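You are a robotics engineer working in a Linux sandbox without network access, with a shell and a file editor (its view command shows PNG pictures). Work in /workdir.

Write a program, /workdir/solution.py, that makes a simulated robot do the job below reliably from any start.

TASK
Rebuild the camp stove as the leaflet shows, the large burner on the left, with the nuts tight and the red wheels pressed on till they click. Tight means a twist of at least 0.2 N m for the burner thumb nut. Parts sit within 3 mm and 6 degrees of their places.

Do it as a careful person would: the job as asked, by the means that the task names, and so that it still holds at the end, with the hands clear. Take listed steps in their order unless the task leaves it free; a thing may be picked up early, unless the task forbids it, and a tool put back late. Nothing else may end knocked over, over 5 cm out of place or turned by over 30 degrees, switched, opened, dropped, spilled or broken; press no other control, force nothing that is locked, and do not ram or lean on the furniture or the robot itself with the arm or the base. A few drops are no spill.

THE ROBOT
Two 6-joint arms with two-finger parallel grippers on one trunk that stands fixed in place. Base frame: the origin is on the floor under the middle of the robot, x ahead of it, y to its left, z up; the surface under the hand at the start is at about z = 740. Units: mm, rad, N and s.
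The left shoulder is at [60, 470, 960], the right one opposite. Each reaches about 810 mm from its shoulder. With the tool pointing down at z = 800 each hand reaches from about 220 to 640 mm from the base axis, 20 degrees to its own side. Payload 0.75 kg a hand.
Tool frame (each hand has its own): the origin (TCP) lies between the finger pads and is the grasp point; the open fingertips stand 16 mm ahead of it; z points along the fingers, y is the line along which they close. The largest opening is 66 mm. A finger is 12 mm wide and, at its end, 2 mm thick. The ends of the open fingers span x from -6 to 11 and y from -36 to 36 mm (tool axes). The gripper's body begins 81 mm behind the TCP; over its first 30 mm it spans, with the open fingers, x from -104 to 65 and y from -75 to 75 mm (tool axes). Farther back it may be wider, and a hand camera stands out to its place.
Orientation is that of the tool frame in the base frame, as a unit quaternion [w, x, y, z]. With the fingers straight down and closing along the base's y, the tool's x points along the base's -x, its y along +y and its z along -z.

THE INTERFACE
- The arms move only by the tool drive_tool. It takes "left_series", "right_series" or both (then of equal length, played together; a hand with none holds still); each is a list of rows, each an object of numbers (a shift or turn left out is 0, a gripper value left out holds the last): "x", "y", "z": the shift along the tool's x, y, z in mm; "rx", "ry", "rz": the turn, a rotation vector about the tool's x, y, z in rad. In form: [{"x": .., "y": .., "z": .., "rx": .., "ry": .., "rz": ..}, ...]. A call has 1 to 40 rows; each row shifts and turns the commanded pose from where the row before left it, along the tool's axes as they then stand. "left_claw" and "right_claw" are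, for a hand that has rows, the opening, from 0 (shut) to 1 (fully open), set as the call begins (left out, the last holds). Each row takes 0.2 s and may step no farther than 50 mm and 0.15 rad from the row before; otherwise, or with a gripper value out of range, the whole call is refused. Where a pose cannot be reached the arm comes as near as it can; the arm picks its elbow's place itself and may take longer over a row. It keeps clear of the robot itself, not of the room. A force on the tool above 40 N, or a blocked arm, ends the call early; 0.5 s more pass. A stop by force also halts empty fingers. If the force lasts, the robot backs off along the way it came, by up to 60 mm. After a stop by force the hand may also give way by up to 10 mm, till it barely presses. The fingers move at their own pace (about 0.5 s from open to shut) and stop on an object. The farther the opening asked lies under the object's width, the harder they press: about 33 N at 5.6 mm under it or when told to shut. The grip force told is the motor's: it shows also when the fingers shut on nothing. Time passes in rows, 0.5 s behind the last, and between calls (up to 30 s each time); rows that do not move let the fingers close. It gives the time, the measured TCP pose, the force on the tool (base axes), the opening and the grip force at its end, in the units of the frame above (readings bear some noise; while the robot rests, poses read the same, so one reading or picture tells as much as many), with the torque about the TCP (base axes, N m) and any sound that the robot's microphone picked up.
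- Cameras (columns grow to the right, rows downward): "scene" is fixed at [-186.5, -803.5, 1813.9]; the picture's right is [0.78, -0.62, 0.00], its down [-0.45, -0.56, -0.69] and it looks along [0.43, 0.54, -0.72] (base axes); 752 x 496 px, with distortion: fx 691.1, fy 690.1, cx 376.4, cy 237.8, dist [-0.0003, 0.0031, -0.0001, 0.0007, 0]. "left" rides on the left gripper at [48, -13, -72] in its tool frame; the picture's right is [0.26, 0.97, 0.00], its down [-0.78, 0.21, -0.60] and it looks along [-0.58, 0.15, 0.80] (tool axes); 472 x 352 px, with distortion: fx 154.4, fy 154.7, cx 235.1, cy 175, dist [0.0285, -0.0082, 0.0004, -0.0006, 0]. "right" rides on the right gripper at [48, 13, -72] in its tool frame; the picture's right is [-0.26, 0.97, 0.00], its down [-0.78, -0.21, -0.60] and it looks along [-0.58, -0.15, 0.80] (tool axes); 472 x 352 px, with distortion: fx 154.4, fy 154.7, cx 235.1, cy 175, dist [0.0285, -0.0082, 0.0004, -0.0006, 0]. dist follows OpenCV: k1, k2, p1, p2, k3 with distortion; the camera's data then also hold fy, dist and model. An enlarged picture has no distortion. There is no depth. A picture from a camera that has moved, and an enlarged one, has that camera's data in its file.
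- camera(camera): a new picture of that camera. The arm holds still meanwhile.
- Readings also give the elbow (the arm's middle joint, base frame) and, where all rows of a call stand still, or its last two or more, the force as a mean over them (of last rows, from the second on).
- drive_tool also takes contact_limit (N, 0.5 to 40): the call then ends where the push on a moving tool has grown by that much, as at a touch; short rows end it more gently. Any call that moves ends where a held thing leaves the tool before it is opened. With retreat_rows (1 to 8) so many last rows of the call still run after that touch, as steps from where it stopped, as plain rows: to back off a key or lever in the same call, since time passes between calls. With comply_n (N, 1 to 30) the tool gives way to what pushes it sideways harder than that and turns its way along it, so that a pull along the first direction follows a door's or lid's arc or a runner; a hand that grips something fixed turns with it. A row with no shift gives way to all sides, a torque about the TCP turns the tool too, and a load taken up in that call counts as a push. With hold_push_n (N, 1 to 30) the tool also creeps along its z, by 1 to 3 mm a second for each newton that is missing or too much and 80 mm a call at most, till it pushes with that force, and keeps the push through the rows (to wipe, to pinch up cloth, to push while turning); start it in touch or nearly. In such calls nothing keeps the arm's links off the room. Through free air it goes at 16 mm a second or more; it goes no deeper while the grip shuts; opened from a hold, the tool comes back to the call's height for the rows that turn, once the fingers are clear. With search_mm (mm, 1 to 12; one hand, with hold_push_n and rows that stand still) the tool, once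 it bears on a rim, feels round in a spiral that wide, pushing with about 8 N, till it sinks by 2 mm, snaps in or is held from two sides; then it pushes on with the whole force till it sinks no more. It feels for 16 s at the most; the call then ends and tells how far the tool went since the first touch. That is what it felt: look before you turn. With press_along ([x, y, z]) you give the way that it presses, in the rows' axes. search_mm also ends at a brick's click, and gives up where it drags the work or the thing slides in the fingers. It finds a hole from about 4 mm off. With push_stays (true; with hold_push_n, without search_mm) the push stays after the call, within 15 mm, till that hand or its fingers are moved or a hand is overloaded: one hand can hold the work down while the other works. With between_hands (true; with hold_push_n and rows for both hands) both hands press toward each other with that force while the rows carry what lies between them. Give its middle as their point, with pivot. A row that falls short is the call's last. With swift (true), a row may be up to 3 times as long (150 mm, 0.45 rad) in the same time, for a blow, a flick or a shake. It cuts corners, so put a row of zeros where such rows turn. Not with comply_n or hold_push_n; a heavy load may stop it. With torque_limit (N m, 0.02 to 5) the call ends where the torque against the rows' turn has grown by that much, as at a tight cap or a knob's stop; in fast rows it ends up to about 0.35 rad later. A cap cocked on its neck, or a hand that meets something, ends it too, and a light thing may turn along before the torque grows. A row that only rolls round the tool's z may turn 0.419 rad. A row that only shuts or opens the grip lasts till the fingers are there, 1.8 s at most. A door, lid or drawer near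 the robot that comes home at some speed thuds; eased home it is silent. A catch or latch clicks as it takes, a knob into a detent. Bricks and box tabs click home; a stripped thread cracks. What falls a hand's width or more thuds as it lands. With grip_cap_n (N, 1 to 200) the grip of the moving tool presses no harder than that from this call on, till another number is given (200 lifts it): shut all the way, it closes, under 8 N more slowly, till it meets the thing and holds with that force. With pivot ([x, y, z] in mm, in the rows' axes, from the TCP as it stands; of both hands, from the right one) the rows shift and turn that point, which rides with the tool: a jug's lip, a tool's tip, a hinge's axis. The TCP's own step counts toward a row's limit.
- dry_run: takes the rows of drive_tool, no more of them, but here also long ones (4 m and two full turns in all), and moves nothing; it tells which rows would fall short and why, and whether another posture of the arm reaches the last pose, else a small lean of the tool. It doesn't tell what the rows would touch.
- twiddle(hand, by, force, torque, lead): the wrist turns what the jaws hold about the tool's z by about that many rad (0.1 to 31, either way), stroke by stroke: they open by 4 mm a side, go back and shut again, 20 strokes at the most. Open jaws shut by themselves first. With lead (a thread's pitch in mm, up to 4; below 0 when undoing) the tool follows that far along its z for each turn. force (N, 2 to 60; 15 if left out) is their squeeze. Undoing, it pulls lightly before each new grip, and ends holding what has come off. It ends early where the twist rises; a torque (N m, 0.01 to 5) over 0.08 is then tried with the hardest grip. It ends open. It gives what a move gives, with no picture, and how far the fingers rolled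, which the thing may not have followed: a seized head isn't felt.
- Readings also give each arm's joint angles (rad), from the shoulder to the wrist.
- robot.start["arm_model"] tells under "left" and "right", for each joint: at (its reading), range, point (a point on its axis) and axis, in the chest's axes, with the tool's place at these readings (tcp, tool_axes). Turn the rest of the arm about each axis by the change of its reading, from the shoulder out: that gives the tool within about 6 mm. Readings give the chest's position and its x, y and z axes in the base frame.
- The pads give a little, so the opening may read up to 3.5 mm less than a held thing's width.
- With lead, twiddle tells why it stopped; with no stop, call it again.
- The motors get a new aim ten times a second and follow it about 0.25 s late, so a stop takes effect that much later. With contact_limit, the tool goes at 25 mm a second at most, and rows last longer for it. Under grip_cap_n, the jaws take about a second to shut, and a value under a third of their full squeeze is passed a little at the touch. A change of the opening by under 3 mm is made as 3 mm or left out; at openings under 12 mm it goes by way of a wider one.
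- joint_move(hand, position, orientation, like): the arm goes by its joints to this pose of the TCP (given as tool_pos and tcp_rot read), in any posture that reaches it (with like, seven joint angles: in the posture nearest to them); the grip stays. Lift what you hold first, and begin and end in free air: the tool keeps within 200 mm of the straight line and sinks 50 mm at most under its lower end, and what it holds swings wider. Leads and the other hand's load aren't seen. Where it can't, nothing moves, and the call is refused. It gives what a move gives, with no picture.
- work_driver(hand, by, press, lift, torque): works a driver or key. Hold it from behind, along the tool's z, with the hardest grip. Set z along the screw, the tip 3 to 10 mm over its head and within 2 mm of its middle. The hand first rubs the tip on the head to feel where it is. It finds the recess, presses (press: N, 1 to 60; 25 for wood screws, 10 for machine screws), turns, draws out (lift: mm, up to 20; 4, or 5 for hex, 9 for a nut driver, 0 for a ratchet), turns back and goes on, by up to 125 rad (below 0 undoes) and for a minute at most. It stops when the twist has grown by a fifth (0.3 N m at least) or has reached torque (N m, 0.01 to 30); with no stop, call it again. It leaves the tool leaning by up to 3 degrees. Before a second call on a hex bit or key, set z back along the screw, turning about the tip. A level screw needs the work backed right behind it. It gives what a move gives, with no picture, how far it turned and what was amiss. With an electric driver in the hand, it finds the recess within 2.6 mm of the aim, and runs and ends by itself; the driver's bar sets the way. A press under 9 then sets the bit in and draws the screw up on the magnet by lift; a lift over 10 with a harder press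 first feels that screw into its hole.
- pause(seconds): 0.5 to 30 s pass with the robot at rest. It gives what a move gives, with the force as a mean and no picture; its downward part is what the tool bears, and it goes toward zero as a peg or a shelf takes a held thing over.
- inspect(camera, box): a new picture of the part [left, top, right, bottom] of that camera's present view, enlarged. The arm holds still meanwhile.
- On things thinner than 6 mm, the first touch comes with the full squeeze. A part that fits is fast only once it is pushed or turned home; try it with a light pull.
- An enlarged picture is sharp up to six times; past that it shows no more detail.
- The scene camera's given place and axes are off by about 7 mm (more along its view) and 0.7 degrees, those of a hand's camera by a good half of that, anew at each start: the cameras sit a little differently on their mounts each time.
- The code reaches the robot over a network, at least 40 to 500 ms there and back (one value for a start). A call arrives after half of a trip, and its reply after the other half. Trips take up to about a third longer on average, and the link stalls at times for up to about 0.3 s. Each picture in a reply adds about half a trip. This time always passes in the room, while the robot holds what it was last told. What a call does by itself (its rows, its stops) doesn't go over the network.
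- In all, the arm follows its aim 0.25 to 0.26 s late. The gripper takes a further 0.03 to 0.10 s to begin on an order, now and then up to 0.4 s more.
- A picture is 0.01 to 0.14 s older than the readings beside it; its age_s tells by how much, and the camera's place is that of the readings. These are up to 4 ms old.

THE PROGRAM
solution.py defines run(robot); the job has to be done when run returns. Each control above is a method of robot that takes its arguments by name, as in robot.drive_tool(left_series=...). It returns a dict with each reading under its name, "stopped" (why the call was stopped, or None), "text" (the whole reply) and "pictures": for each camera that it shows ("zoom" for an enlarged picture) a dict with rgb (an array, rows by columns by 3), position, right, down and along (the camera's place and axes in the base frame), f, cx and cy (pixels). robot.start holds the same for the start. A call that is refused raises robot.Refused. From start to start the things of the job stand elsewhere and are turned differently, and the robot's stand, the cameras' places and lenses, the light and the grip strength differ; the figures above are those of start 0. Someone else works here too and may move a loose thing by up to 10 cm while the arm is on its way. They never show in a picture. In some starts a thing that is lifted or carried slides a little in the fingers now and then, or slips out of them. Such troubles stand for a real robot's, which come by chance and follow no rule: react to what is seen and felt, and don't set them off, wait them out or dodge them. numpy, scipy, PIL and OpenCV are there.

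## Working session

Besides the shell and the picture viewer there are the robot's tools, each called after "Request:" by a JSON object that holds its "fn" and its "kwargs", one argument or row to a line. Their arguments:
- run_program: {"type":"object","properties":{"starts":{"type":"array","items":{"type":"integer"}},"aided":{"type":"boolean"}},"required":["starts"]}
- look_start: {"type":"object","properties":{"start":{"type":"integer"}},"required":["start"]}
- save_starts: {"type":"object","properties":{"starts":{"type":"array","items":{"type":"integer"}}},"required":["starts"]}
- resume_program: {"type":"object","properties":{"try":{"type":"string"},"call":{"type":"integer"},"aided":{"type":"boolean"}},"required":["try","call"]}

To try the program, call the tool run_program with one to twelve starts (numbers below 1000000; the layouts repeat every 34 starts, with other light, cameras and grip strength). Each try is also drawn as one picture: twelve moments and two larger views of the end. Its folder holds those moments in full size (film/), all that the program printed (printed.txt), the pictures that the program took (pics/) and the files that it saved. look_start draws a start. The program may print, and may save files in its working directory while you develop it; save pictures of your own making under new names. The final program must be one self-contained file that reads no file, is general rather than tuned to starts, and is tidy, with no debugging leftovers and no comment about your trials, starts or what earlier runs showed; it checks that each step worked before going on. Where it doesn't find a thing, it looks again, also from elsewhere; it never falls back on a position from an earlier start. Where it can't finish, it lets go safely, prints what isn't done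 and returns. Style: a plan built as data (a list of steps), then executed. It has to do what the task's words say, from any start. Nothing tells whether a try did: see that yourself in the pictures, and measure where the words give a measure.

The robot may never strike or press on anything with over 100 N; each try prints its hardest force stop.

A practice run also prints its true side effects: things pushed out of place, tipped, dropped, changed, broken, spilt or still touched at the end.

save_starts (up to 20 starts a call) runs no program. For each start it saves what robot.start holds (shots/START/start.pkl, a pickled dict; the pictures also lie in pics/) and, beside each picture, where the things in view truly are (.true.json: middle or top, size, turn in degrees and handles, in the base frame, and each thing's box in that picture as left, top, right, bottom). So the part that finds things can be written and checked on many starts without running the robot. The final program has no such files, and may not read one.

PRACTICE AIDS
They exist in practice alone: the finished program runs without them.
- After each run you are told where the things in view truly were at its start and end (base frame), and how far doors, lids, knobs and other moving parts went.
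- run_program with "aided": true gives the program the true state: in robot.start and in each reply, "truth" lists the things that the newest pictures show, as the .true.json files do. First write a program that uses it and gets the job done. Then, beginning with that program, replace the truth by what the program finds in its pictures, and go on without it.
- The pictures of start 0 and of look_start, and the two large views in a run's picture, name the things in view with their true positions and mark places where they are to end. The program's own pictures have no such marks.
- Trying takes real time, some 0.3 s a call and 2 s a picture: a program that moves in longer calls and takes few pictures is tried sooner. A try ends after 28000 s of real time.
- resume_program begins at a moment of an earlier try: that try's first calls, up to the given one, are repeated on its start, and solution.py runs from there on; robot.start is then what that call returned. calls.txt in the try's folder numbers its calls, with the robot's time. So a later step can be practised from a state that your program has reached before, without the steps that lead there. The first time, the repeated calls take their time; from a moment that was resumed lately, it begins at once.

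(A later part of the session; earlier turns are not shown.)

```bash
cd /workdir; cat src/a_geo.py src/b_view.py src/c_things.py
```

```text
import collections
import copy
import functools

import cv2
import numpy as np
from scipy.optimize import least_squares
from scipy.spatial.transform import Rotation

UP = np.array([0.0, 0.0, 1.0])


# ---------------------------------------------------------------- geometry

def turn(vector):
    """Rotation matrix of a rotation vector."""
    return cv2.Rodrigues(np.asarray(vector, float))[0]


def turn_vector(matrix):
    return Rotation.from_matrix(matrix).as_rotvec()


def unit(v):
    v = np.asarray(v, float)
    return v / (np.linalg.norm(v, axis=-1, keepdims=True) + 1e-12)


def length(v):
    return float(np.linalg.norm(v))


def wrap(angle, period=2 * np.pi):
    return (angle + period / 2) % period - period / 2


def frame(rotation=None, origin=(0, 0, 0)):
    """A 4 x 4 pose."""
    pose = np.eye(4)
    if rotation is not None:
        pose[:3, :3] = rotation
    pose[:3, 3] = origin
    return pose


def inverse(pose):
    return frame(pose[:3, :3].T, -pose[:3, :3].T @ pose[:3, 3])


def place(pose, points):
    return np.asarray(points, float) @ pose[:3, :3].T + pose[:3, 3]


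def shifted(pose, shift):
    return frame(pose[:3, :3], pose[:3, 3] + shift)


def nudged(pose, step):
    """The pose after a shift and a turn along its own axes."""
    return pose @ frame(turn(step[3:]), step[:3])


def step_between(a, b):
    """Shift and turn, along the axes of a, that lead from pose a to pose b."""
    d = inverse(a) @ b
    return np.r_[d[:3, 3], turn_vector(d[:3, :3])]


def shortest_turn(a, b):
    """The smallest rotation that takes direction a to direction b."""
    axis = np.cross(a, b)
    return turn(unit(axis) * np.arctan2(length(axis), a @ b))


def angle_between(a, b):
    return float(np.arctan2(length(np.cross(a, b)), a @ b))


def yaw_of(pose):
    return float(np.arctan2(pose[1, 0], pose[0, 0]))


def upright(origin, yaw=0.0):
    return frame(turn([0, 0, yaw]), origin)


# ---------------------------------------------------------------- pictures and outline fitting

class View:
    """A picture with its lens and the pose of its camera."""

    def __init__(self, picture):
        self.rgb = picture["rgb"]
        self.height, self.width = self.rgb.shape[:2]
        self.f = np.array([picture["f"], picture.get("fy", picture["f"])])
        self.middle = np.array([picture["cx"], picture["cy"]])
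        self.dist = np.asarray(picture.get("dist", np.zeros(5)), float)
        axes = np.array([picture["right"], picture["down"], picture["along"]]).T
        self.pose = frame(Rotation.from_matrix(axes).as_matrix(), picture["position"])
        self.told = self.pose
        self.free = np.ones((self.height, self.width), np.uint8)
        self.tones = cv2.GaussianBlur(np.sqrt(self.rgb.astype(np.float32) + 4), (0, 0), 0.7)
        grain = cv2.Sobel(self.tones, cv2.CV_32F, 1, 0, scale=0.125)
        self.grain = max(float(np.percentile(np.linalg.norm(grain, axis=2), 30)), 0.01)

    def pixels(self, points):
        """Pixels of points given in the camera's frame."""
        depth = np.maximum(points[..., 2], 1e-3)
        x, y = np.clip(points[..., 0] / depth, -2.2, 2.2), np.clip(points[..., 1] / depth, -2.2, 2.2)
        k1, k2, p1, p2, _ = self.dist
        r2 = np.minimum(x * x + y * y, 4.5)
        gain = 1 + k1 * r2 + k2 * r2 * r2
        u = x * gain + 2 * p1 * x * y + p2 * (r2 + 2 * x * x)
        v = y * gain + p1 * (r2 + 2 * y * y) + 2 * p2 * x * y
        return np.stack([u, v], -1) * self.f + self.middle

    def project(self, points):
        return self.pixels(place(inverse(self.pose), points))

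    def scale(self, point):
        """Pixels per millimetre at a point."""
        return self.f[0] / max(place(inverse(self.pose), point)[2], 30.0)

    def shows(self, uv, border=3):
        """Which pixels lie in the picture and are not covered."""
        u, v = np.rint(uv[..., 0]).astype(int), np.rint(uv[..., 1]).astype(int)
        inside = (u >= border) & (v >= border) & (u < self.width - border) & (v < self.height - border)
        return inside & (self.free[np.clip(v, 0, self.height - 1), np.clip(u, 0, self.width - 1)] > 0)

    def colours(self, points):
        """Colours of those points that the picture shows."""
        uv = self.project(points)
        u, v = np.rint(uv[self.shows(uv)]).astype(int).T
        return self.rgb[v, u].astype(float)

    def cover(self, points, margin=2):
        """Blank out what lies behind the convex body that these points span."""
        points = place(inverse(self.pose), points)
        points = points[points[:, 2] > 3]
        if len(points) > 2:
            hull = cv2.convexHull(np.rint(self.pixels(points)).astype(np.int32))
            cv2.fillConvexPoly(self.free, hull, 0)
            cv2.polylines(self.free, [hull], True, 0, max(1, int(2 * margin)))

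    def without(self, parts):
        """A copy of the view in which these parts are blanked out."""
        view = copy.copy(self)
        view.free = self.free.copy()
        for part in parts:
            view.cover(place(part.pose, part.kind.hull(1)))
        return view

    def edges(self, uv, normal, reach, keep=4):
        """Offsets and weights of the clearest edges along each normal."""
        steps = np.arange(-np.ceil(reach) - 1, np.ceil(reach) + 1.01, 0.5)
        along = normal[:, ::-1] * [-1, 1]
        lines = []
        for side in (-1.5, 0.0, 1.5):
            at = ((uv + side * along)[:, None] + steps[None, :, None] * normal[:, None]).astype(np.float32)
            lines.append(cv2.remap(self.tones, at[..., 0], at[..., 1], cv2.INTER_CUBIC,
                                   borderMode=cv2.BORDER_REPLICATE))
        mean = sum(lines) / 3
        slope = np.linalg.norm(mean[:, 2:] - mean[:, :-2], axis=2)
        sideways = np.linalg.norm(lines[2] - lines[0], axis=2)[:, 2:-2] / 3
        before, peak, after = slope[:, :-2], slope[:, 1:-1], slope[:, 2:]
        offset = steps[2:-2] + 0.25 * (before - after) / np.minimum(before - 2 * peak + after, -1e-6)
        clear = np.maximum(peak - 1.5 * sideways - 1.5 * self.grain, 0) * (peak > before) * (peak >= after)
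        clear = clear * self.shows(at[:, 2:-2] - 1.5 * along[:, None], 1)
        best = np.argsort(-clear, axis=1)[:, :keep]
        clear = np.take_along_axis(clear, best, 1)
        return np.take_along_axis(offset, best, 1), clear / (clear + 0.08 + 2 * self.grain)


def edge_field(tones, grain):
    """Edge strength (0 to 1) as the size of a complex number, with twice the normal's angle as its phase."""
    dx, dy = (cv2.Sobel(tones, cv2.CV_32F, *order, scale=0.125) for order in ((1, 0), (0, 1)))
    doubled = (dx * dx - dy * dy).sum(2) + 2j * (dx * dy).sum(2)
    size = np.abs(doubled) + 1e-9
    clear = np.maximum(np.sqrt(size) - 1.5 * grain, 0)
    return doubled / size * clear / (clear + 0.08 + 2 * grain)


def trace(view, outline, pose):
    """The part of an outline that a view shows: its points, pixels, normals and weights."""
    points, tangents, weights = outline
    local = inverse(view.pose) @ pose
    seen = place(local, points)
    uv = view.pixels(seen)
    along = unit(view.pixels(place(local, points + 0.05 * tangents)) - uv)
    keep = view.shows(uv) & (seen[:, 2] > 10)
    return points[keep], uv[keep], along[keep][:, ::-1] * [1, -1], weights[keep]


def outline_in(view, shape, pose):
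    return shape.outline(place(inverse(pose), view.pose[:3, 3]))


class Fit:
    """A fitted pose, the share of the outline that was found, how many points were sought, the covariance."""

    def __init__(self, pose, score=0.0, count=0, cov=None):
        self.pose, self.score, self.count, self.cov = pose, score, count, cov


def fit(sights, guess, spread, blur, anchor=None):
    """Fit one pose so that each (view, shape) pair's outline lies on the picture's edges.

    spread says how far (mm and rad, along the shape's axes) the pose may lie from the anchor;
    blur is the distance in mm over which edges attract at first.
    """
    pose, anchor = guess, guess if anchor is None else anchor
    prior = np.diag(1 / np.asarray(spread, float) ** 2)
    scales = [view.scale(guess[:3, 3]) for view, _ in sights]
    finest = max(0.7 / max(scales), 0.15)
    rounds = max(2, int(np.log(max(blur / finest, 1)) / 0.35) + 1)
    for k, reach in enumerate(np.r_[np.geomspace(max(blur, finest), finest, rounds), finest]):
        if k in (0, rounds - 1):
            outlines = [outline_in(view, shape, pose) for view, shape in sights]
        rows = []
        for (view, _), outline, scale in zip(sights, outlines, scales):
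            points, uv, normal, weights = trace(view, outline, pose)
            if len(points):
                sigma = max(0.7, reach * scale)
                offset, clear = view.edges(uv, normal, 2.5 * sigma + 1)
                moved = np.stack([view.project(place(pose @ probe, points)) for probe in PROBES], 2)
                jacobian = ((moved - uv[..., None]) * normal[..., None]).sum(1) / PROBE_SIZES
                rows.append((jacobian / sigma, offset / sigma, clear, weights))
        if sum(len(row[3]) for row in rows) < 12:
            return Fit(guess)
        jacobian, offset, clear, weights = (np.concatenate(column) for column in zip(*rows))
        astray, step = step_between(anchor, pose), np.zeros(6)
        for _ in range(4):
            miss = offset - (jacobian @ step)[:, None]
            pull = clear * np.exp(-0.5 * miss ** 2)
            share = 0.5 * weights[:, None] * pull / (pull.sum(1, keepdims=True) + 0.1)
            normal_matrix = (jacobian.T * share.sum(1)) @ jacobian + prior
            step = np.linalg.solve(normal_matrix, jacobian.T @ (share * offset).sum(1) - prior @ astray)
        pose = nudged(pose, step)
    found = (clear * np.exp(-0.25 * miss ** 2)).max(1)
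    return Fit(pose, float(found @ weights / weights.sum()), len(weights), np.linalg.inv(normal_matrix))


PROBE_SIZES = np.array([0.1, 0.1, 0.1, 0.001, 0.001, 0.001])
PROBES = [nudged(np.eye(4), step) for step in np.diag(PROBE_SIZES)]


def likeliest(view, shape, groups, slack, keep):
    """The few poses whose outlines best meet the picture's edges, give or take slack (mm).

    The poses come in groups that lie close enough together to share one outline.
    """
    field = edge_field(view.tones, view.grain)
    field = cv2.GaussianBlur(field.real, (0, 0), 1.0) + 1j * cv2.GaussianBlur(field.imag, (0, 0), 1.0)
    size = max(1.0, slack * view.scale(groups[0][len(groups[0]) // 2][:3, 3]))
    disc = cv2.getStructuringElement(cv2.MORPH_ELLIPSE, (2 * int(0.7 * size) + 1,) * 2)
    maps = np.array([cv2.GaussianBlur(cv2.dilate((field * np.exp(-1j * k * np.pi / 4)).real * view.free, disc),
                                      (0, 0), 0.4 * size) for k in range(8)])
    maps = maps - 0.7 * np.roll(maps, 4, axis=0)
    ranked = []
    for poses in groups:
        points, tangents, weights = outline_in(view, shape, poses[len(poses) // 2])
        every = slice(None, None, max(1, len(points) // 130))
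        local = (inverse(view.pose) @ np.array(poses)).transpose(0, 2, 1)
        uv, ahead = (view.pixels(p[every] @ local[:, :3, :3] + local[:, 3:, :3]) for p in (points, points + tangents))
        angle = np.arctan2(*(ahead - uv).transpose(2, 0, 1))
        u, v = np.clip(np.rint(uv), 0, [view.width - 1, view.height - 1]).astype(int).transpose(2, 0, 1)
        scores = (maps[np.rint(-angle * 8 / np.pi).astype(int) % 8, v, u] * view.shows(uv)) @ weights[every]
        ranked += [(scores[k] / weights[every].sum(), poses[k]) for k in np.argsort(-scores)[:4 * keep]]
    chosen = []
    for _, pose in sorted(ranked, key=lambda entry: -entry[0]):
        apart = [np.abs(place(pose, points[::9]) - place(other, points[::9])).max() for other in chosen]
        if len(chosen) < keep and min(apart, default=np.inf) > 1.8 * slack:
            chosen.append(pose)
    return chosen


def best_fit(fits):
    return max(fits, key=lambda found: found.score * found.count ** 0.3)


# ---------------------------------------------------------------- shapes

def circle(radius, height, count=24):
    a = np.linspace(0, 2 * np.pi, count, endpoint=False)
    return np.c_[radius * np.cos(a), radius * np.sin(a), height + 0 * a]


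class Lathe:
    """A turned body: its (radius, height) profile, with a weight for the edge at each corner."""

    GRID = 4

    def __init__(self, profile, at=(0, 0, 0), pitch=2.5):
        profile = np.array(profile, float)
        self.at, self.profile, self.pitch = np.array(at, float), profile, pitch
        self.radius, self.top = profile[:, 0].max(), profile[:, 1].max()
        self.solid = np.zeros((int(self.top * self.GRID) + 3, int(self.radius * self.GRID) + 3), np.uint8)
        cv2.fillPoly(self.solid, [np.rint(profile[:, :2] * self.GRID * 16).astype(np.int32)], 1, shift=4)
        self.solid = cv2.erode(self.solid, np.ones((3, 3), np.uint8))
        rings = []
        for radius, height, weight in profile:
            if weight > 0:
                ring = circle(radius, height, max(16, int(2 * np.pi * radius / pitch)))
                rings.append(np.c_[ring, unit(np.cross(UP, ring)), np.full(len(ring), weight)])
        self.rings = np.vstack(rings)

    def curves(self, eye):
        rows = [self.rings]
        eye = eye - self.at
        for (r0, z0, _), (r1, z1, _) in zip(self.profile[:-1], self.profile[1:]):
            if abs(r0 - r1) < 0.01 and z1 - z0 > 8 and length(eye[:2]) > 1.5 * r0:
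                z = np.linspace(z0 + 1, z1 - 1, int((z1 - z0) / self.pitch) + 1)
                for side in (-1, 1):
                    a = np.arctan2(eye[1], eye[0]) + side * np.arccos(r0 / length(eye[:2]))
                    rows.append(np.c_[r0 * np.cos(a) + 0 * z, r0 * np.sin(a) + 0 * z, z,
                                      0 * z, 0 * z, 1 + 0 * z, 1 + 0 * z])
        rows = np.vstack(rows)
        return rows[:, :3] + self.at, rows[:, 3:6], rows[:, 6]

    def hides(self, points, eye):
        """Which points this body hides from the eye."""
        start, way = points - self.at, unit(eye - points)
        rise = np.where(np.abs(way[:, 2]) < 1e-3, 1e-3, way[:, 2])
        ends = np.sort(np.c_[-start[:, 2], self.top - start[:, 2]] / rise[:, None], axis=1)
        nearest = -(start[:, :2] * way[:, :2]).sum(1) / np.maximum((way[:, :2] ** 2).sum(1), 1e-6)
        chord = self.radius / np.maximum(np.linalg.norm(way[:, :2], axis=1), 1e-3)
        first = np.maximum(np.maximum(ends[:, 0], nearest - chord), 0.3)
        last = np.minimum(ends[:, 1], nearest + chord)
        near = (last > first) & (np.linalg.norm(start[:, :2] + nearest[:, None] * way[:, :2], axis=1) < self.radius)
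        far = first[near, None] + (last - first)[near, None] * np.linspace(0, 1, 20) ** 1.5
        ray = start[near, None] + far[..., None] * way[near, None]
        row = np.clip(np.rint(ray[..., 2] * self.GRID), -1, self.solid.shape[0] - 1).astype(int)
        column = np.minimum(np.rint(np.hypot(ray[..., 0], ray[..., 1]) * self.GRID), self.solid.shape[1] - 1)
        near[near] = self.solid[row, column.astype(int)].any(1)
        return near


class Lines:
    """Straight edges, given as (from, to) pairs; they hide nothing."""

    def __init__(self, segments, weight=1.0, pitch=4.0):
        rows = []
        for a, b in np.array(segments, float):
            count = max(1, int(length(b - a) / pitch))
            along = (np.arange(count)[:, None] + 0.5) / count
            rows.append(np.c_[a + along * (b - a), np.tile(unit(b - a), (count, 1))])
        self.rows, self.weight = np.vstack(rows), weight

    def curves(self, eye):
        return self.rows[:, :3], self.rows[:, 3:], np.full(len(self.rows), self.weight)

    def hides(self, points, eye):
        return np.zeros(len(points), bool)


class Block(Lines):
    """A box between two corners, in the axes of a pose."""

    def __init__(self, pose, low, high, weight=1.0):
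        self.back, self.corners = inverse(pose), np.array([low, high], float)
        ends = [np.roll([[0, a, b], [1, a, b]], axis, 1) for axis in range(3) for a in (0, 1) for b in (0, 1)]
        super().__init__([place(pose, self.corners[end, range(3)]) for end in ends], weight, 3.0)

    def hides(self, points, eye):
        start = place(self.back, points)
        way = place(self.back, eye) - start + 1e-9
        crossings = np.sort(((self.corners + [[0.2], [-0.2]])[:, None] - start) / way, axis=0)
        return np.maximum(crossings[0].max(1), 0) < crossings[1].min(1)


class Shape:
    """Bodies whose edges are sought, and further bodies that only hide them."""

    def __init__(self, bodies, screens=()):
        self.bodies, self.screens = list(bodies), list(screens)

    def outline(self, eye):
        points, tangents, weights = (np.concatenate(c) for c in zip(*(b.curves(eye) for b in self.bodies)))
        seen = np.ones(len(points), bool)
        for body in self.bodies + self.screens:
            seen[seen] = ~body.hides(points[seen], eye)
        return points[seen], tangents[seen], weights[seen]


def rounded_box(x0, x1, y0, y1, corner, z):
    """Edges of a level rectangle with rounded corners."""
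    points = []
    for k, (x, y) in enumerate([(x1 - corner, y1 - corner), (x0 + corner, y1 - corner),
                                (x0 + corner, y0 + corner), (x1 - corner, y0 + corner)]):
        for a in (k + np.linspace(0, 1, 5 if corner else 1)) * np.pi / 2:
            points.append((x + corner * np.cos(a), y + corner * np.sin(a), z))
    return list(zip(points, points[1:] + points[:1]))


# ---------------------------------------------------------------- the things of the job
# The stove's frame lies on top of its body, midway between the posts; x leads to the small burner, y to the back.

TABLE, BOARD, STOVE_TOP = 740.0, 748.0, 787.5
BURNER_X = {"large": -80.0, "small": 80.0}
SPINDLE_Y = -90.0
POST_TOP, STUD_TOP, SPINDLE_TOP = 41.0, 57.5, 15.0

POST = [(0, 0, 0), (48.9, 0, .7), (48.9, 2.5, .5), (45.9, 5.4, 1), (8.8, 5.4, 1), (8.8, 37.4, .5), (6.5, 40.8, .3),
        (2.9, 40.8, .5), (2.9, 55.4, .5), (1.4, 57.4, .3), (0, 57.4, 0)]
SPINDLE = [(0, 0, 0), (8.9, 0, .5), (8.9, 3.8, 1), (2.85, 3.8, 1), (2.85, 12.4, .5), (1.35, 14.8, .5), (0, 14.8, 0)]
STOVE_BODIES = [Lines(rounded_box(-150.2, 150.2, -60.1, 68.2, 8, 0)),
                Lines(rounded_box(-27.8, 27.8, -101.35, -78.7, 0, 0), pitch=3),
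                Lines(rounded_box(-160, 160, -118, 77.8, 13.7, -3.2), 0.5),
                *(Lathe(POST, (x, 0, 0)) for x in BURNER_X.values()),
                *(Lathe(SPINDLE, (x, SPINDLE_Y, 0)) for x in BURNER_X.values())]


class Kind:
    """A kind of part. Its frame lies in the middle of its underside."""

    def __init__(self, name, colour, profile, face, circles, grip=None, grip_height=1.0, extras=()):
        self.name, self.colour, self.profile, self.extras = name, colour, profile, extras
        self.radius = max(corner[0] for corner in profile)
        self.height = max([corner[1] for corner in profile] + [high[2] for _, _, high in extras])
        self.face = face
        self.count = 1 if name.startswith(("large", "small")) and "ribbed" not in name else 2
        self.circles = [(radius, 1 / len(circles)) for radius in circles]
        self.grip, self.grip_height = grip or 2 * self.radius, grip_height
        self.shape = Shape(self.bodies(np.eye(4)))
        self.solids = [circle(radius, height) for radius, height, _ in profile if height > 0]
        self.solids += [place(upright((0, 0, 0), yaw), [(x, y, high[2]) for x in (low[0], high[0]) for y in (low[1], high[1])])
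                        for yaw, low, high in extras]

    def bodies(self, pose):
        return [Lathe(self.profile, pose[:3, 3], min(2.5, self.radius / 10)),
                *(Block(pose @ upright((0, 0, 0), yaw), low, high, 0.6) for yaw, low, high in self.extras)]

    def hull(self, margin=0.0):
        return np.vstack([circle(self.radius + margin, z) for z in (-margin, self.height + margin)])


def bored(radius, rim, bore, chamfer, height=8.0):
    """Profile of a disc with a chamfered bore, from the corners of its rim."""
    return [(bore + chamfer, 0, 0), *rim, (bore + chamfer, height, 1), (bore, height - chamfer, 1),
            (bore, chamfer, 1 if radius > 15 else 0), (bore + chamfer, 0, 0)]


def burner_kinds(size, dish, ring, plate):
    """The parts of one burner; face is a (radius, height) on which the part's colour shows."""
    dish_rim = [(dish - 14, 0, 0), (dish, 5.8, .5), (dish, 7, 1), (dish - 1, 7, 0), (dish - 14, 2.3, 0),
                (16.6, 2.3, .5), (16.6, 11.4, .5), (16.1, 12, .5)]
    ribbed_rim = [(ring - 1, 0, .2), (ring - 1, 6.5, .1), (0.9 * ring, 8, 1)]
    plain_rim = [(ring, 0, .5), (ring, 7.5, .5), (ring - 0.3, 8, 1)]
    plate_rim = [(plate, 0, 1), (plate, 7.5, 1), (plate - 0.5, 8, .3)]
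    return [Kind(f"{size} dish", "steel", bored(dish, dish_rim, 9.75, 1.2, 12), (dish - 12, 6), (dish, dish, 10), 33.2, 3.5),
            Kind(f"{size} ribbed ring", "brass", bored(ring, ribbed_rim, 9.75, 1.2), (ring / 2 + 4, 8), (ring - 1.5, 10)),
            Kind(f"{size} plain ring", "steel", bored(ring, plain_rim, 9.75, 1.2), (ring / 2 + 5, 8), (ring, ring, 10)),
            Kind(f"{size} plate", "black", bored(plate, plate_rim, 3.8, 1.4), (plate / 2 + 3, 8), (plate,))]


KINDS = {kind.name: kind for kind in [
    *burner_kinds("large", 46, 28, 29), *burner_kinds("small", 38, 21, 22),
    Kind("thumb nut", "steel", bored(12, [(12.4, 0.5, .3), (12.4, 11, .2), (11.8, 12, 1)], 3.25, 1.0, 12),
         (7.5, 12), (11.8, 11.8, 3.8), 25, 3.0),
    Kind("red wheel", "red", [(0, 0, 0), (15.6, 0, .6), (15.6, 15.5, 1), (8, 17, 0), (0, 17, 0)], (8, 16), (15.6,), 32, 5.0),
    Kind("pan support", "black", [(50, 0, 1), (56, 0, 1), (56, 6.5, 1), (50, 6.5, 1), (50, 0, 0)], (53, 6.5), (50, 56), 7.3, 54.0,
         [(k * np.pi / 2, low, high) for k in range(4)
          for low, high in (((50.9, -3.7, 0), (55.7, 3.7, 66)), ((22.3, -3.7, 55.3), (55.7, 3.7, 66)))])]}


def finger_shape(opening):
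    """The outer edges of both fingers, in the tool's frame."""
    edges = np.array([[(9.24, 0, 15.37), (-0.43, -0.12, 15.03)], [(-0.43, -0.12, 15.03), (-14.96, 3.9, -25)],
                      [(9.24, 1.82, 15.37), (16.3, 17.4, -20)]])
    return Shape([Lines((edges + [0, opening / 2, 0]) * [1, side, 1], pitch=2) for side in (-1, 1)])


def finger_hulls(opening):
    """Corners of a convex body round each finger, in the tool's frame."""
    corners = np.array([(-0.5, 0, 15.3), (9.3, 0, 15.5), (-0.5, 2, 15.3), (9.3, 2, 15.5), (21, 3, -22), (17, 18, -20),
                        (-13, 18, -20), (28, 5, -42), (26, 32, -42), (-24, 32, -45), (-27, 7, -60), (-27, 42, -78),
                        (26, 42, -78), (26, 7, -78)])
    return [(corners + [0, opening / 2, 0]) * [1, side, 1] for side in (-1, 1)]


STOVE_RIM = np.array(rounded_box(-160, 160, -118, 77.8, 13.7, 0))[:, 0]
STOVE_HULL = np.vstack([STOVE_RIM, STOVE_RIM + (TABLE - STOVE_TOP) * UP])
GAS_INLET = np.array([(x, y, -12) for x in (100, 135) for y in (70, 88)], float)
STOVE_PAINT = np.array([(x, y, 0) for x in (-60, -50, -40, 40, 50, 60) for y in (-105, -90, -75)], float)

# The leaflet's frame lies in the middle of its lower edge; it leans back along x.
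LEAFLET_CORNERS = np.array([(0, 212, 0), (0, -212, 0), (151, -212, 261.5), (151, 212, 261.5)], float)
LEAFLET_SHAPE = Shape([Lines(list(zip(LEAFLET_CORNERS, np.roll(LEAFLET_CORNERS, 1, 0))), pitch=8)])


def tint(colours, paint):
    """Redness, blueness and brightness of colours, measured against the stove's paint."""
    red, green, blue = np.moveaxis(np.log(colours / paint + 0.01), -1, 0)
    return red - green, blue - green, green


def looks(name, colours, paint):
    """How well (0 to 1) colours agree with a material."""
    red, blue, bright = tint(colours, paint)
    above = lambda value, limit, soft=0.04: np.clip(0.5 + (value - limit) / (2 * soft), 0, 1)
    grey = above(-red, -0.09) * above(blue, -0.05)
    return {"red": above(red, 0.30) * above(blue, -0.3), "brass": above(-blue, 0.28, 0.08) * above(-red, -0.4),
            "steel": grey * above(bright, -1.1, 0.15), "black": grey * above(-bright, 0.72, 0.15),
            "wood": above(red, 0.04, 0.02) * above(-blue, -0.02, 0.02) * above(blue, -0.4)}[name]
```

```bash
cd /workdir; cat src/d_chain.py src/e_arm.py
```

```text
# ---------------------------------------------------------------- the arm's links

def about_y(a):
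    c, s = np.cos(a), np.sin(a)
    return np.array([[c, 0, s], [0, 1, 0], [-s, 0, c]])


def about_z(a):
    c, s = np.cos(a), np.sin(a)
    return np.array([[c, -s, 0], [s, c, 0], [0, 0, 1]])


def aim(heading, lean):
    """Tool orientation: closing axis level, fingers leaning from straight down toward the heading."""
    return about_z(heading) @ about_y(np.pi - lean)


class Chain:
    """Waist, shoulder, elbow, forearm roll, wrist pitch and wrist roll, with the errors of their readings."""

    UPPER, FORE, HAND, BEND = 305.94, 300.0, 200.0, 0.1974
    LOW = np.array([-2.2, -1.2, 0.40, -1.9, 0.30, -2.9])
    HIGH = np.array([2.2, 1.21, 2.85, 1.9, 2.12, 2.9])

    def __init__(self, shoulder, errors=np.zeros(18)):
        self.shoulder, self.errors = np.array(shoulder, float), errors
        self.base = nudged(frame(None, shoulder), errors[6:12])
        self.tip = nudged(np.eye(4), errors[12:])

    def tool(self, joints):
        q = joints + self.errors[:6]
        upper, fore = q[1] + self.BEND, q[1] + q[2]
        wrist = self.UPPER * about_y(upper)[:, 2] + self.FORE * about_y(fore)[:, 2]
        rotation = about_z(q[0]) @ about_y(fore) @ about_z(q[3]) @ about_y(q[4]) @ about_z(q[5])
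        return self.base @ frame(rotation, about_z(q[0]) @ wrist + self.HAND * rotation[:, 2]) @ self.tip

    def joints(self, pose):
        """Readings at which the tool has this pose; out of reach, the elbow comes out straighter than it can be."""
        pose = inverse(self.base) @ pose @ inverse(self.tip)
        x, y, z = pose[:3, 3] - self.HAND * pose[:3, 2]
        span = max(np.sqrt(x * x + y * y + z * z), 10.0)
        cosine = (span ** 2 - self.UPPER ** 2 - self.FORE ** 2) / (2 * self.UPPER * self.FORE)
        elbow = np.arccos(min(cosine, 1.0)) - max(cosine - 1, 0)
        upper = np.arctan2(np.hypot(x, y), z) - np.arctan2(self.FORE * np.sin(elbow),
                                                           self.UPPER + self.FORE * np.cos(elbow))
        waist = np.arctan2(y, x)
        rest = (about_z(waist) @ about_y(upper + elbow)).T @ pose[:3, :3]
        return np.array([waist, upper - self.BEND, elbow + self.BEND, np.arctan2(rest[1, 2], rest[0, 2]),
                         np.arccos(np.clip(rest[2, 2], -1, 1)), np.arctan2(rest[2, 1], -rest[2, 0])]) - self.errors[:6]

    def room(self, pose):
        """How far (rad) the nearest joint is from the end of its working range; below zero, out of reach."""
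        q = self.joints(pose)
        return min((q - self.LOW).min(), (self.HIGH - q).min())

    def jacobian(self, joints):
        """Shift (mm) and turn of the tool, in base axes, for each joint."""
        here = self.tool(joints)
        moved = [self.tool(joints + step) for step in 1e-5 * np.eye(6)]
        return np.array([np.r_[m[:3, 3] - here[:3, 3], turn_vector(m[:3, :3] @ here[:3, :3].T)] for m in moved]).T / 1e-5


# ---------------------------------------------------------------- moving and looking

class Trouble(Exception):
    """A step did not work out."""


def straight(start, end, pace, swing=0.12):
    """Poses along the straight way from start to end, at most pace (mm) and swing (rad) apart."""
    shift, spin = end[:3, 3] - start[:3, 3], turn_vector(end[:3, :3] @ start[:3, :3].T)
    count = int(np.ceil(max(length(shift) / pace, length(spin) / swing, 1)))
    return [frame(turn(spin * k / count) @ start[:3, :3], start[:3, 3] + shift * k / count)
            for k in range(1, count + 1)]


class Arm:
    """One arm with its hand and camera. Poses are true poses, as far as the calibration goes."""

    CAMERAS = {"left": frame(turn([-0.5439, -0.41837, 1.26417]), [48.3, -12.9, -72.1]),
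               "right": frame(turn([-0.44808, -0.58243, 1.75928]), [48.3, 12.9, -72.1])}
    ERROR_SPREAD = np.array([.03, .03, .03, .06, .06, .06, 20, 20, 6, .012, .012, .02, .7, .7, .7, .004, .004, .004])
    STIFFNESS = np.array([43, 265, 227, 10, 37, 10.4])
    LEAST_MOVE = 1e-3 * np.array([1, 2, 2.5, 2.5, 2.5, 2.5])
    RESOLUTION = np.repeat([0.1, np.radians(0.01)], 3)
    ROLL_FRICTION = 0.035
    FULL_OPENING = 66.0

    def __init__(self, robot, side):
        self.robot, self.side = robot, side
        self.shoulder = np.add(robot.start["chest position"], robot.start["arm_model"][side]["point"][1])
        self.told = self.chain = Chain(self.shoulder)
        self.mount = self.CAMERAS[side]
        self.lens = View(robot.start["pictures"][side])
        self.sightings, self.paints, self.sounds = [], [], []
        self.load = self.grasp = None
        self.take(robot.start)
        self.learnt = np.zeros((2, 6))
        self.command = self.q + self.play(self.q).mean(0)
        self.travel = np.zeros(6)

    def take(self, reply):
        w, x, y, z = reply[f"{self.side}_tcp_rot"]
        self.q = self.told.joints(frame(Rotation.from_quat([x, y, z, w]).as_matrix(), reply[f"{self.side}_tool_pos"]))
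        self.opening, self.angles = reply[f"{self.side}_width"], reply[f"{self.side}_joint angles"]
        self.twist = -self.told.tool(self.q)[:3, 2] @ reply[f"{self.side}_torque"] - self.ROLL_FRICTION
        self.force = np.array(reply[f"{self.side}_wrist_force"])  #dev
        if reply.get("heard"):
            self.sounds.append(str(reply["heard"]))
            say('  HEARD', reply["heard"])  #dev

    @property
    def pose(self):
        return self.chain.tool(self.q)

    def heading_to(self, point):
        return float(np.arctan2(*(point - self.shoulder)[1::-1]))

    def drawn_in(self, pose, room=0.0):
        """The pose, moved toward the shoulder as far as is needed to bring it within reach."""
        way = unit((self.shoulder - pose[:3, 3]) * [1, 1, 0])
        for distance in range(0, 400, 10):
            if self.chain.room(shifted(pose, distance * way)) > room:
                return shifted(pose, distance * way)
        return None

    def play(self, q):
        """How far each joint's command has to lead its reading, when the joint turns up and when it turns down."""
        lever = (np.sin(q[1] + Chain.BEND) + np.sin(q[1] + q[2])) / 2
        return self.learnt + 1e-3 * np.array([[1.5, 8 - 20 * lever, 0, 2, 2, 3], [-1.5, -55 * lever, -9, -2, -5, -3]])

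    def rows_to(self, command):
        """Rows that lead to this command along a straight line in the joints, in the steps that the drive resolves."""
        for count in range(1, 200):
            poses = [self.told.tool(q) for q in np.linspace(self.command, command, count + 1)]
            steps = [step_between(a, b) for a, b in zip(poses, poses[1:])]
            if all(length(step[:3]) < 48 and length(step[3:]) < 0.145 for step in steps):
                break
        rows, reached = [], poses[0]
        for pose in poses[1:]:
            step = np.rint(step_between(reached, pose) / self.RESOLUTION) * self.RESOLUTION
            rows.append(dict(zip(("x", "y", "z", "rx", "ry", "rz"), step.tolist())))
            reached = nudged(reached, step)
        self.command = self.told.joints(reached)
        return rows

    def send(self, commands, opening=None, rest=2):
        """Drive through these joint commands, then rest for some rows."""
        rows = [row for command in commands for row in self.rows_to(command)] + [{"x": 0.0}] * rest
        claw = {} if opening is None else {f"{self.side}_claw": float(np.clip(opening / self.FULL_OPENING, 0, 1))}
        for first in range(0, len(rows), 40):
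            try:
                reply = self.robot.drive_tool(**{f"{self.side}_series": rows[first:first + 40]}, **claw)
                self.take(reply)
            except self.robot.Refused as refusal:
                reply = {"stopped": refusal}
            if reply["stopped"]:
                self.command = self.q.copy()
                raise Trouble(f"the {self.side} arm stopped: {reply['stopped']}")
        _KEEP.setdefault('moves', []).append((self.side, _N[0], self.command.copy(), self.q.copy(), self.travel.copy(), self.learnt.copy(), self.load and self.load.kind.name, rest))  #dev

    def commands(self, poses):
        """Joint commands that take the tool through these poses, with the joints' play taken up first."""
        out, before, lead = [], self.q, self.command - self.q
        for pose in poses:
            q = self.chain.joints(pose)
            change, play = q - before, self.play(q)
            if q[2] < 0.3 or q[1] > 1.225 or np.abs(change).max() > 1.5:
                raise Trouble(f"out of the {self.side} arm's reach")
            moving = np.abs(change) > self.LEAST_MOVE / len(poses)
            lead = np.where(moving, np.where(change > 0, play[0], play[1]), lead)
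            self.travel = np.where(moving, np.where(self.travel * change > 0, self.travel, 0) + change, self.travel)
            if not out:
                out.append(before + lead)
            out.append(q + lead)
            before = q
        return [np.minimum(command, [3, 1.22, 3.1, 3, 2.19, 3.04]) for command in out]

    def follow(self, poses, free=True, rest=2, opening=None):
        """Move through the poses; in free air, learn from where the joints come to rest."""
        self.travel = np.zeros(6)
        self.send(self.commands(poses), opening, rest)
        _KEEP.setdefault('free', {})[_N[0]] = free  #dev
        if free and rest:
            miss = self.command - self.q - self.play(self.q)
            went = np.array([self.travel > 0.004, self.travel < -0.004])
            self.learnt += np.clip((miss * went).sum(0), -0.012, 0.012) * np.where(went, 0.3, 0.15)

    def jump(self, pose):
        """Go to a pose in open air by the joints; afterwards the command is exactly known."""
        command = self.chain.joints(pose)
        told = self.told.tool(command)
        x, y, z, w = Rotation.from_matrix(told[:3, :3]).as_quat().tolist()
        try:
            reply = self.robot.joint_move(hand=self.side, position=told[:3, 3].tolist(), orientation=[w, x, y, z],
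                                          like=list(self.angles))
        except self.robot.Refused:
            say('  JUMP REFUSED')  #dev
            return self.go(pose)
        self.take(reply)
        self.command = self.q.copy() if reply["stopped"] else command

    def go(self, *poses, pace=40.0, **options):
        """Move straight to each pose in turn."""
        way = [self.pose]
        for pose in poses:
            way += straight(way[-1], pose, pace)
        self.follow(way[1:], **options)

    def rise(self, height, **options):
        goal = self.drawn_in(shifted(self.pose, height * UP), -0.05)
        self.go(self.pose if goal is None else goal, pace=20, **options)

    def miss(self, goal, point):
        """How far a point on the tool is from where it would be with the tool at the goal."""
        return place(self.pose, point) - place(goal, point)

    def settle(self, goal, point, high, low, sideways=0.8):
        """Come down toward the goal from high to low (mm) in stages, until a point on the tool is right above it."""
        for height in np.linspace(high, low, 4):
            self.go(shifted(goal, height * UP), pace=10)
            _KEEP.setdefault('settle', []).append((_N[0], self.miss(shifted(goal, height * UP), point)))  #dev
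            if length(self.miss(goal, point)[:2]) < sideways:
                break

    def bear_down(self, force):
        """Push straight down on what the tool touches by so many more newtons."""
        self.send([self.command - 1e-3 * force * self.chain.jacobian(self.q)[2] / self.STIFFNESS])

    def grip(self, opening):
        self.send([], opening, rest=3)

    def look(self, points=None, box=None):
        """A picture from the hand's camera; an enlarged one of the box or round the points, if given."""
        box = box if points is None else self.box_round(points)
        if box is None:
            picture = self.robot.camera(camera=self.side)["pictures"][self.side]
        else:
            picture = self.robot.inspect(camera=self.side, box=box)["pictures"]["zoom"]
        view = View(picture)
        view.q, view.opening = self.told.joints(view.told @ inverse(self.CAMERAS[self.side])), self.opening
        view.call = _N[0]  #dev
        return self.mask(view)

    def mask(self, view):
        """Set the view's pose by the present calibration and blank out the fingers."""
        view.tool = self.chain.tool(view.q)
        view.pose, view.paint = view.tool @ self.mount, np.median(self.paints or [(200, 200, 200)], 0)
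        view.free[:] = 1
        for hull in finger_hulls(view.opening):
            view.cover(place(view.tool, hull), 1.5 * view.f[0] / 154)
        return view

    def box_round(self, points):
        lens = self.lens
        lens.pose = self.pose @ self.mount
        uv = np.clip(lens.project(points), 0, [lens.width - 1, lens.height - 1])
        size = max(np.ptp(uv[:, 0]), np.ptp(uv[:, 1]) * lens.width / lens.height, 78) / lens.width
        if size > 0.7:
            return None
        half = size * np.array([lens.width, lens.height]) / 2
        middle = np.clip((uv.min(0) + uv.max(0)) / 2, half, [lens.width - 1, lens.height - 1] - half)
        return np.rint(np.r_[middle - half, middle + half]).astype(int).tolist()

    def find_fingers(self, views):
        """Find how the camera sits on the hand from views of the fingers at different openings."""
        sights = []
        for view in views:
            bare = copy.copy(view)
            bare.pose, bare.free = self.CAMERAS[self.side], np.ones_like(view.free)
            sights.append((bare, finger_shape(view.opening)))
        found = best_fit([fit(sights, frame(None, [x, y, 0]), [4, 4, 4, .005, .005, .005], 3, np.eye(4))
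                          for x in (-6, 0, 6) for y in (-4, 0, 4)])
        say('fingers', self.side, found.score, found.pose[:3, 3])  #dev
        if found.score > 0.5:
            self.mount = inverse(found.pose) @ self.CAMERAS[self.side]
        return found.score > 0.5

    def add_sighting(self, view, found, stove):
        """Note where the camera truly was, going by a fit of the stove."""
        local = inverse(view.pose) @ found.pose
        rotation, lever = local[:3, :3], np.cross(np.eye(3), local[:3, 3])
        carry = np.block([[rotation, lever @ rotation], [np.zeros((3, 3)), rotation]])
        cov = 6 * carry @ found.cov @ carry.T + np.diag([.5, .5, .5, .002, .002, .002]) ** 2
        self.sightings.append((view.q, stove @ inverse(local), np.linalg.cholesky(np.linalg.inv(cov)).T))

    def calibrate(self):
        """Fit the errors of the readings to the sightings. Gives each sighting's misfit."""
        def misfits(errors):
            chain = Chain(self.shoulder, errors * self.ERROR_SPREAD)
            return np.array([weight @ step_between(seen, chain.tool(q) @ self.mount)
                             for q, seen, weight in self.sightings])

        def softened(errors):
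            miss = misfits(errors)
            return np.r_[(miss / (1 + (miss ** 2).sum(1, keepdims=True) / 25) ** 0.25).ravel(), errors]

        errors = least_squares(softened, self.chain.errors / self.ERROR_SPREAD, method="lm", xtol=1e-4).x
        self.chain = Chain(self.shoulder, errors * self.ERROR_SPREAD)
        return np.linalg.norm(misfits(errors), axis=1)
```

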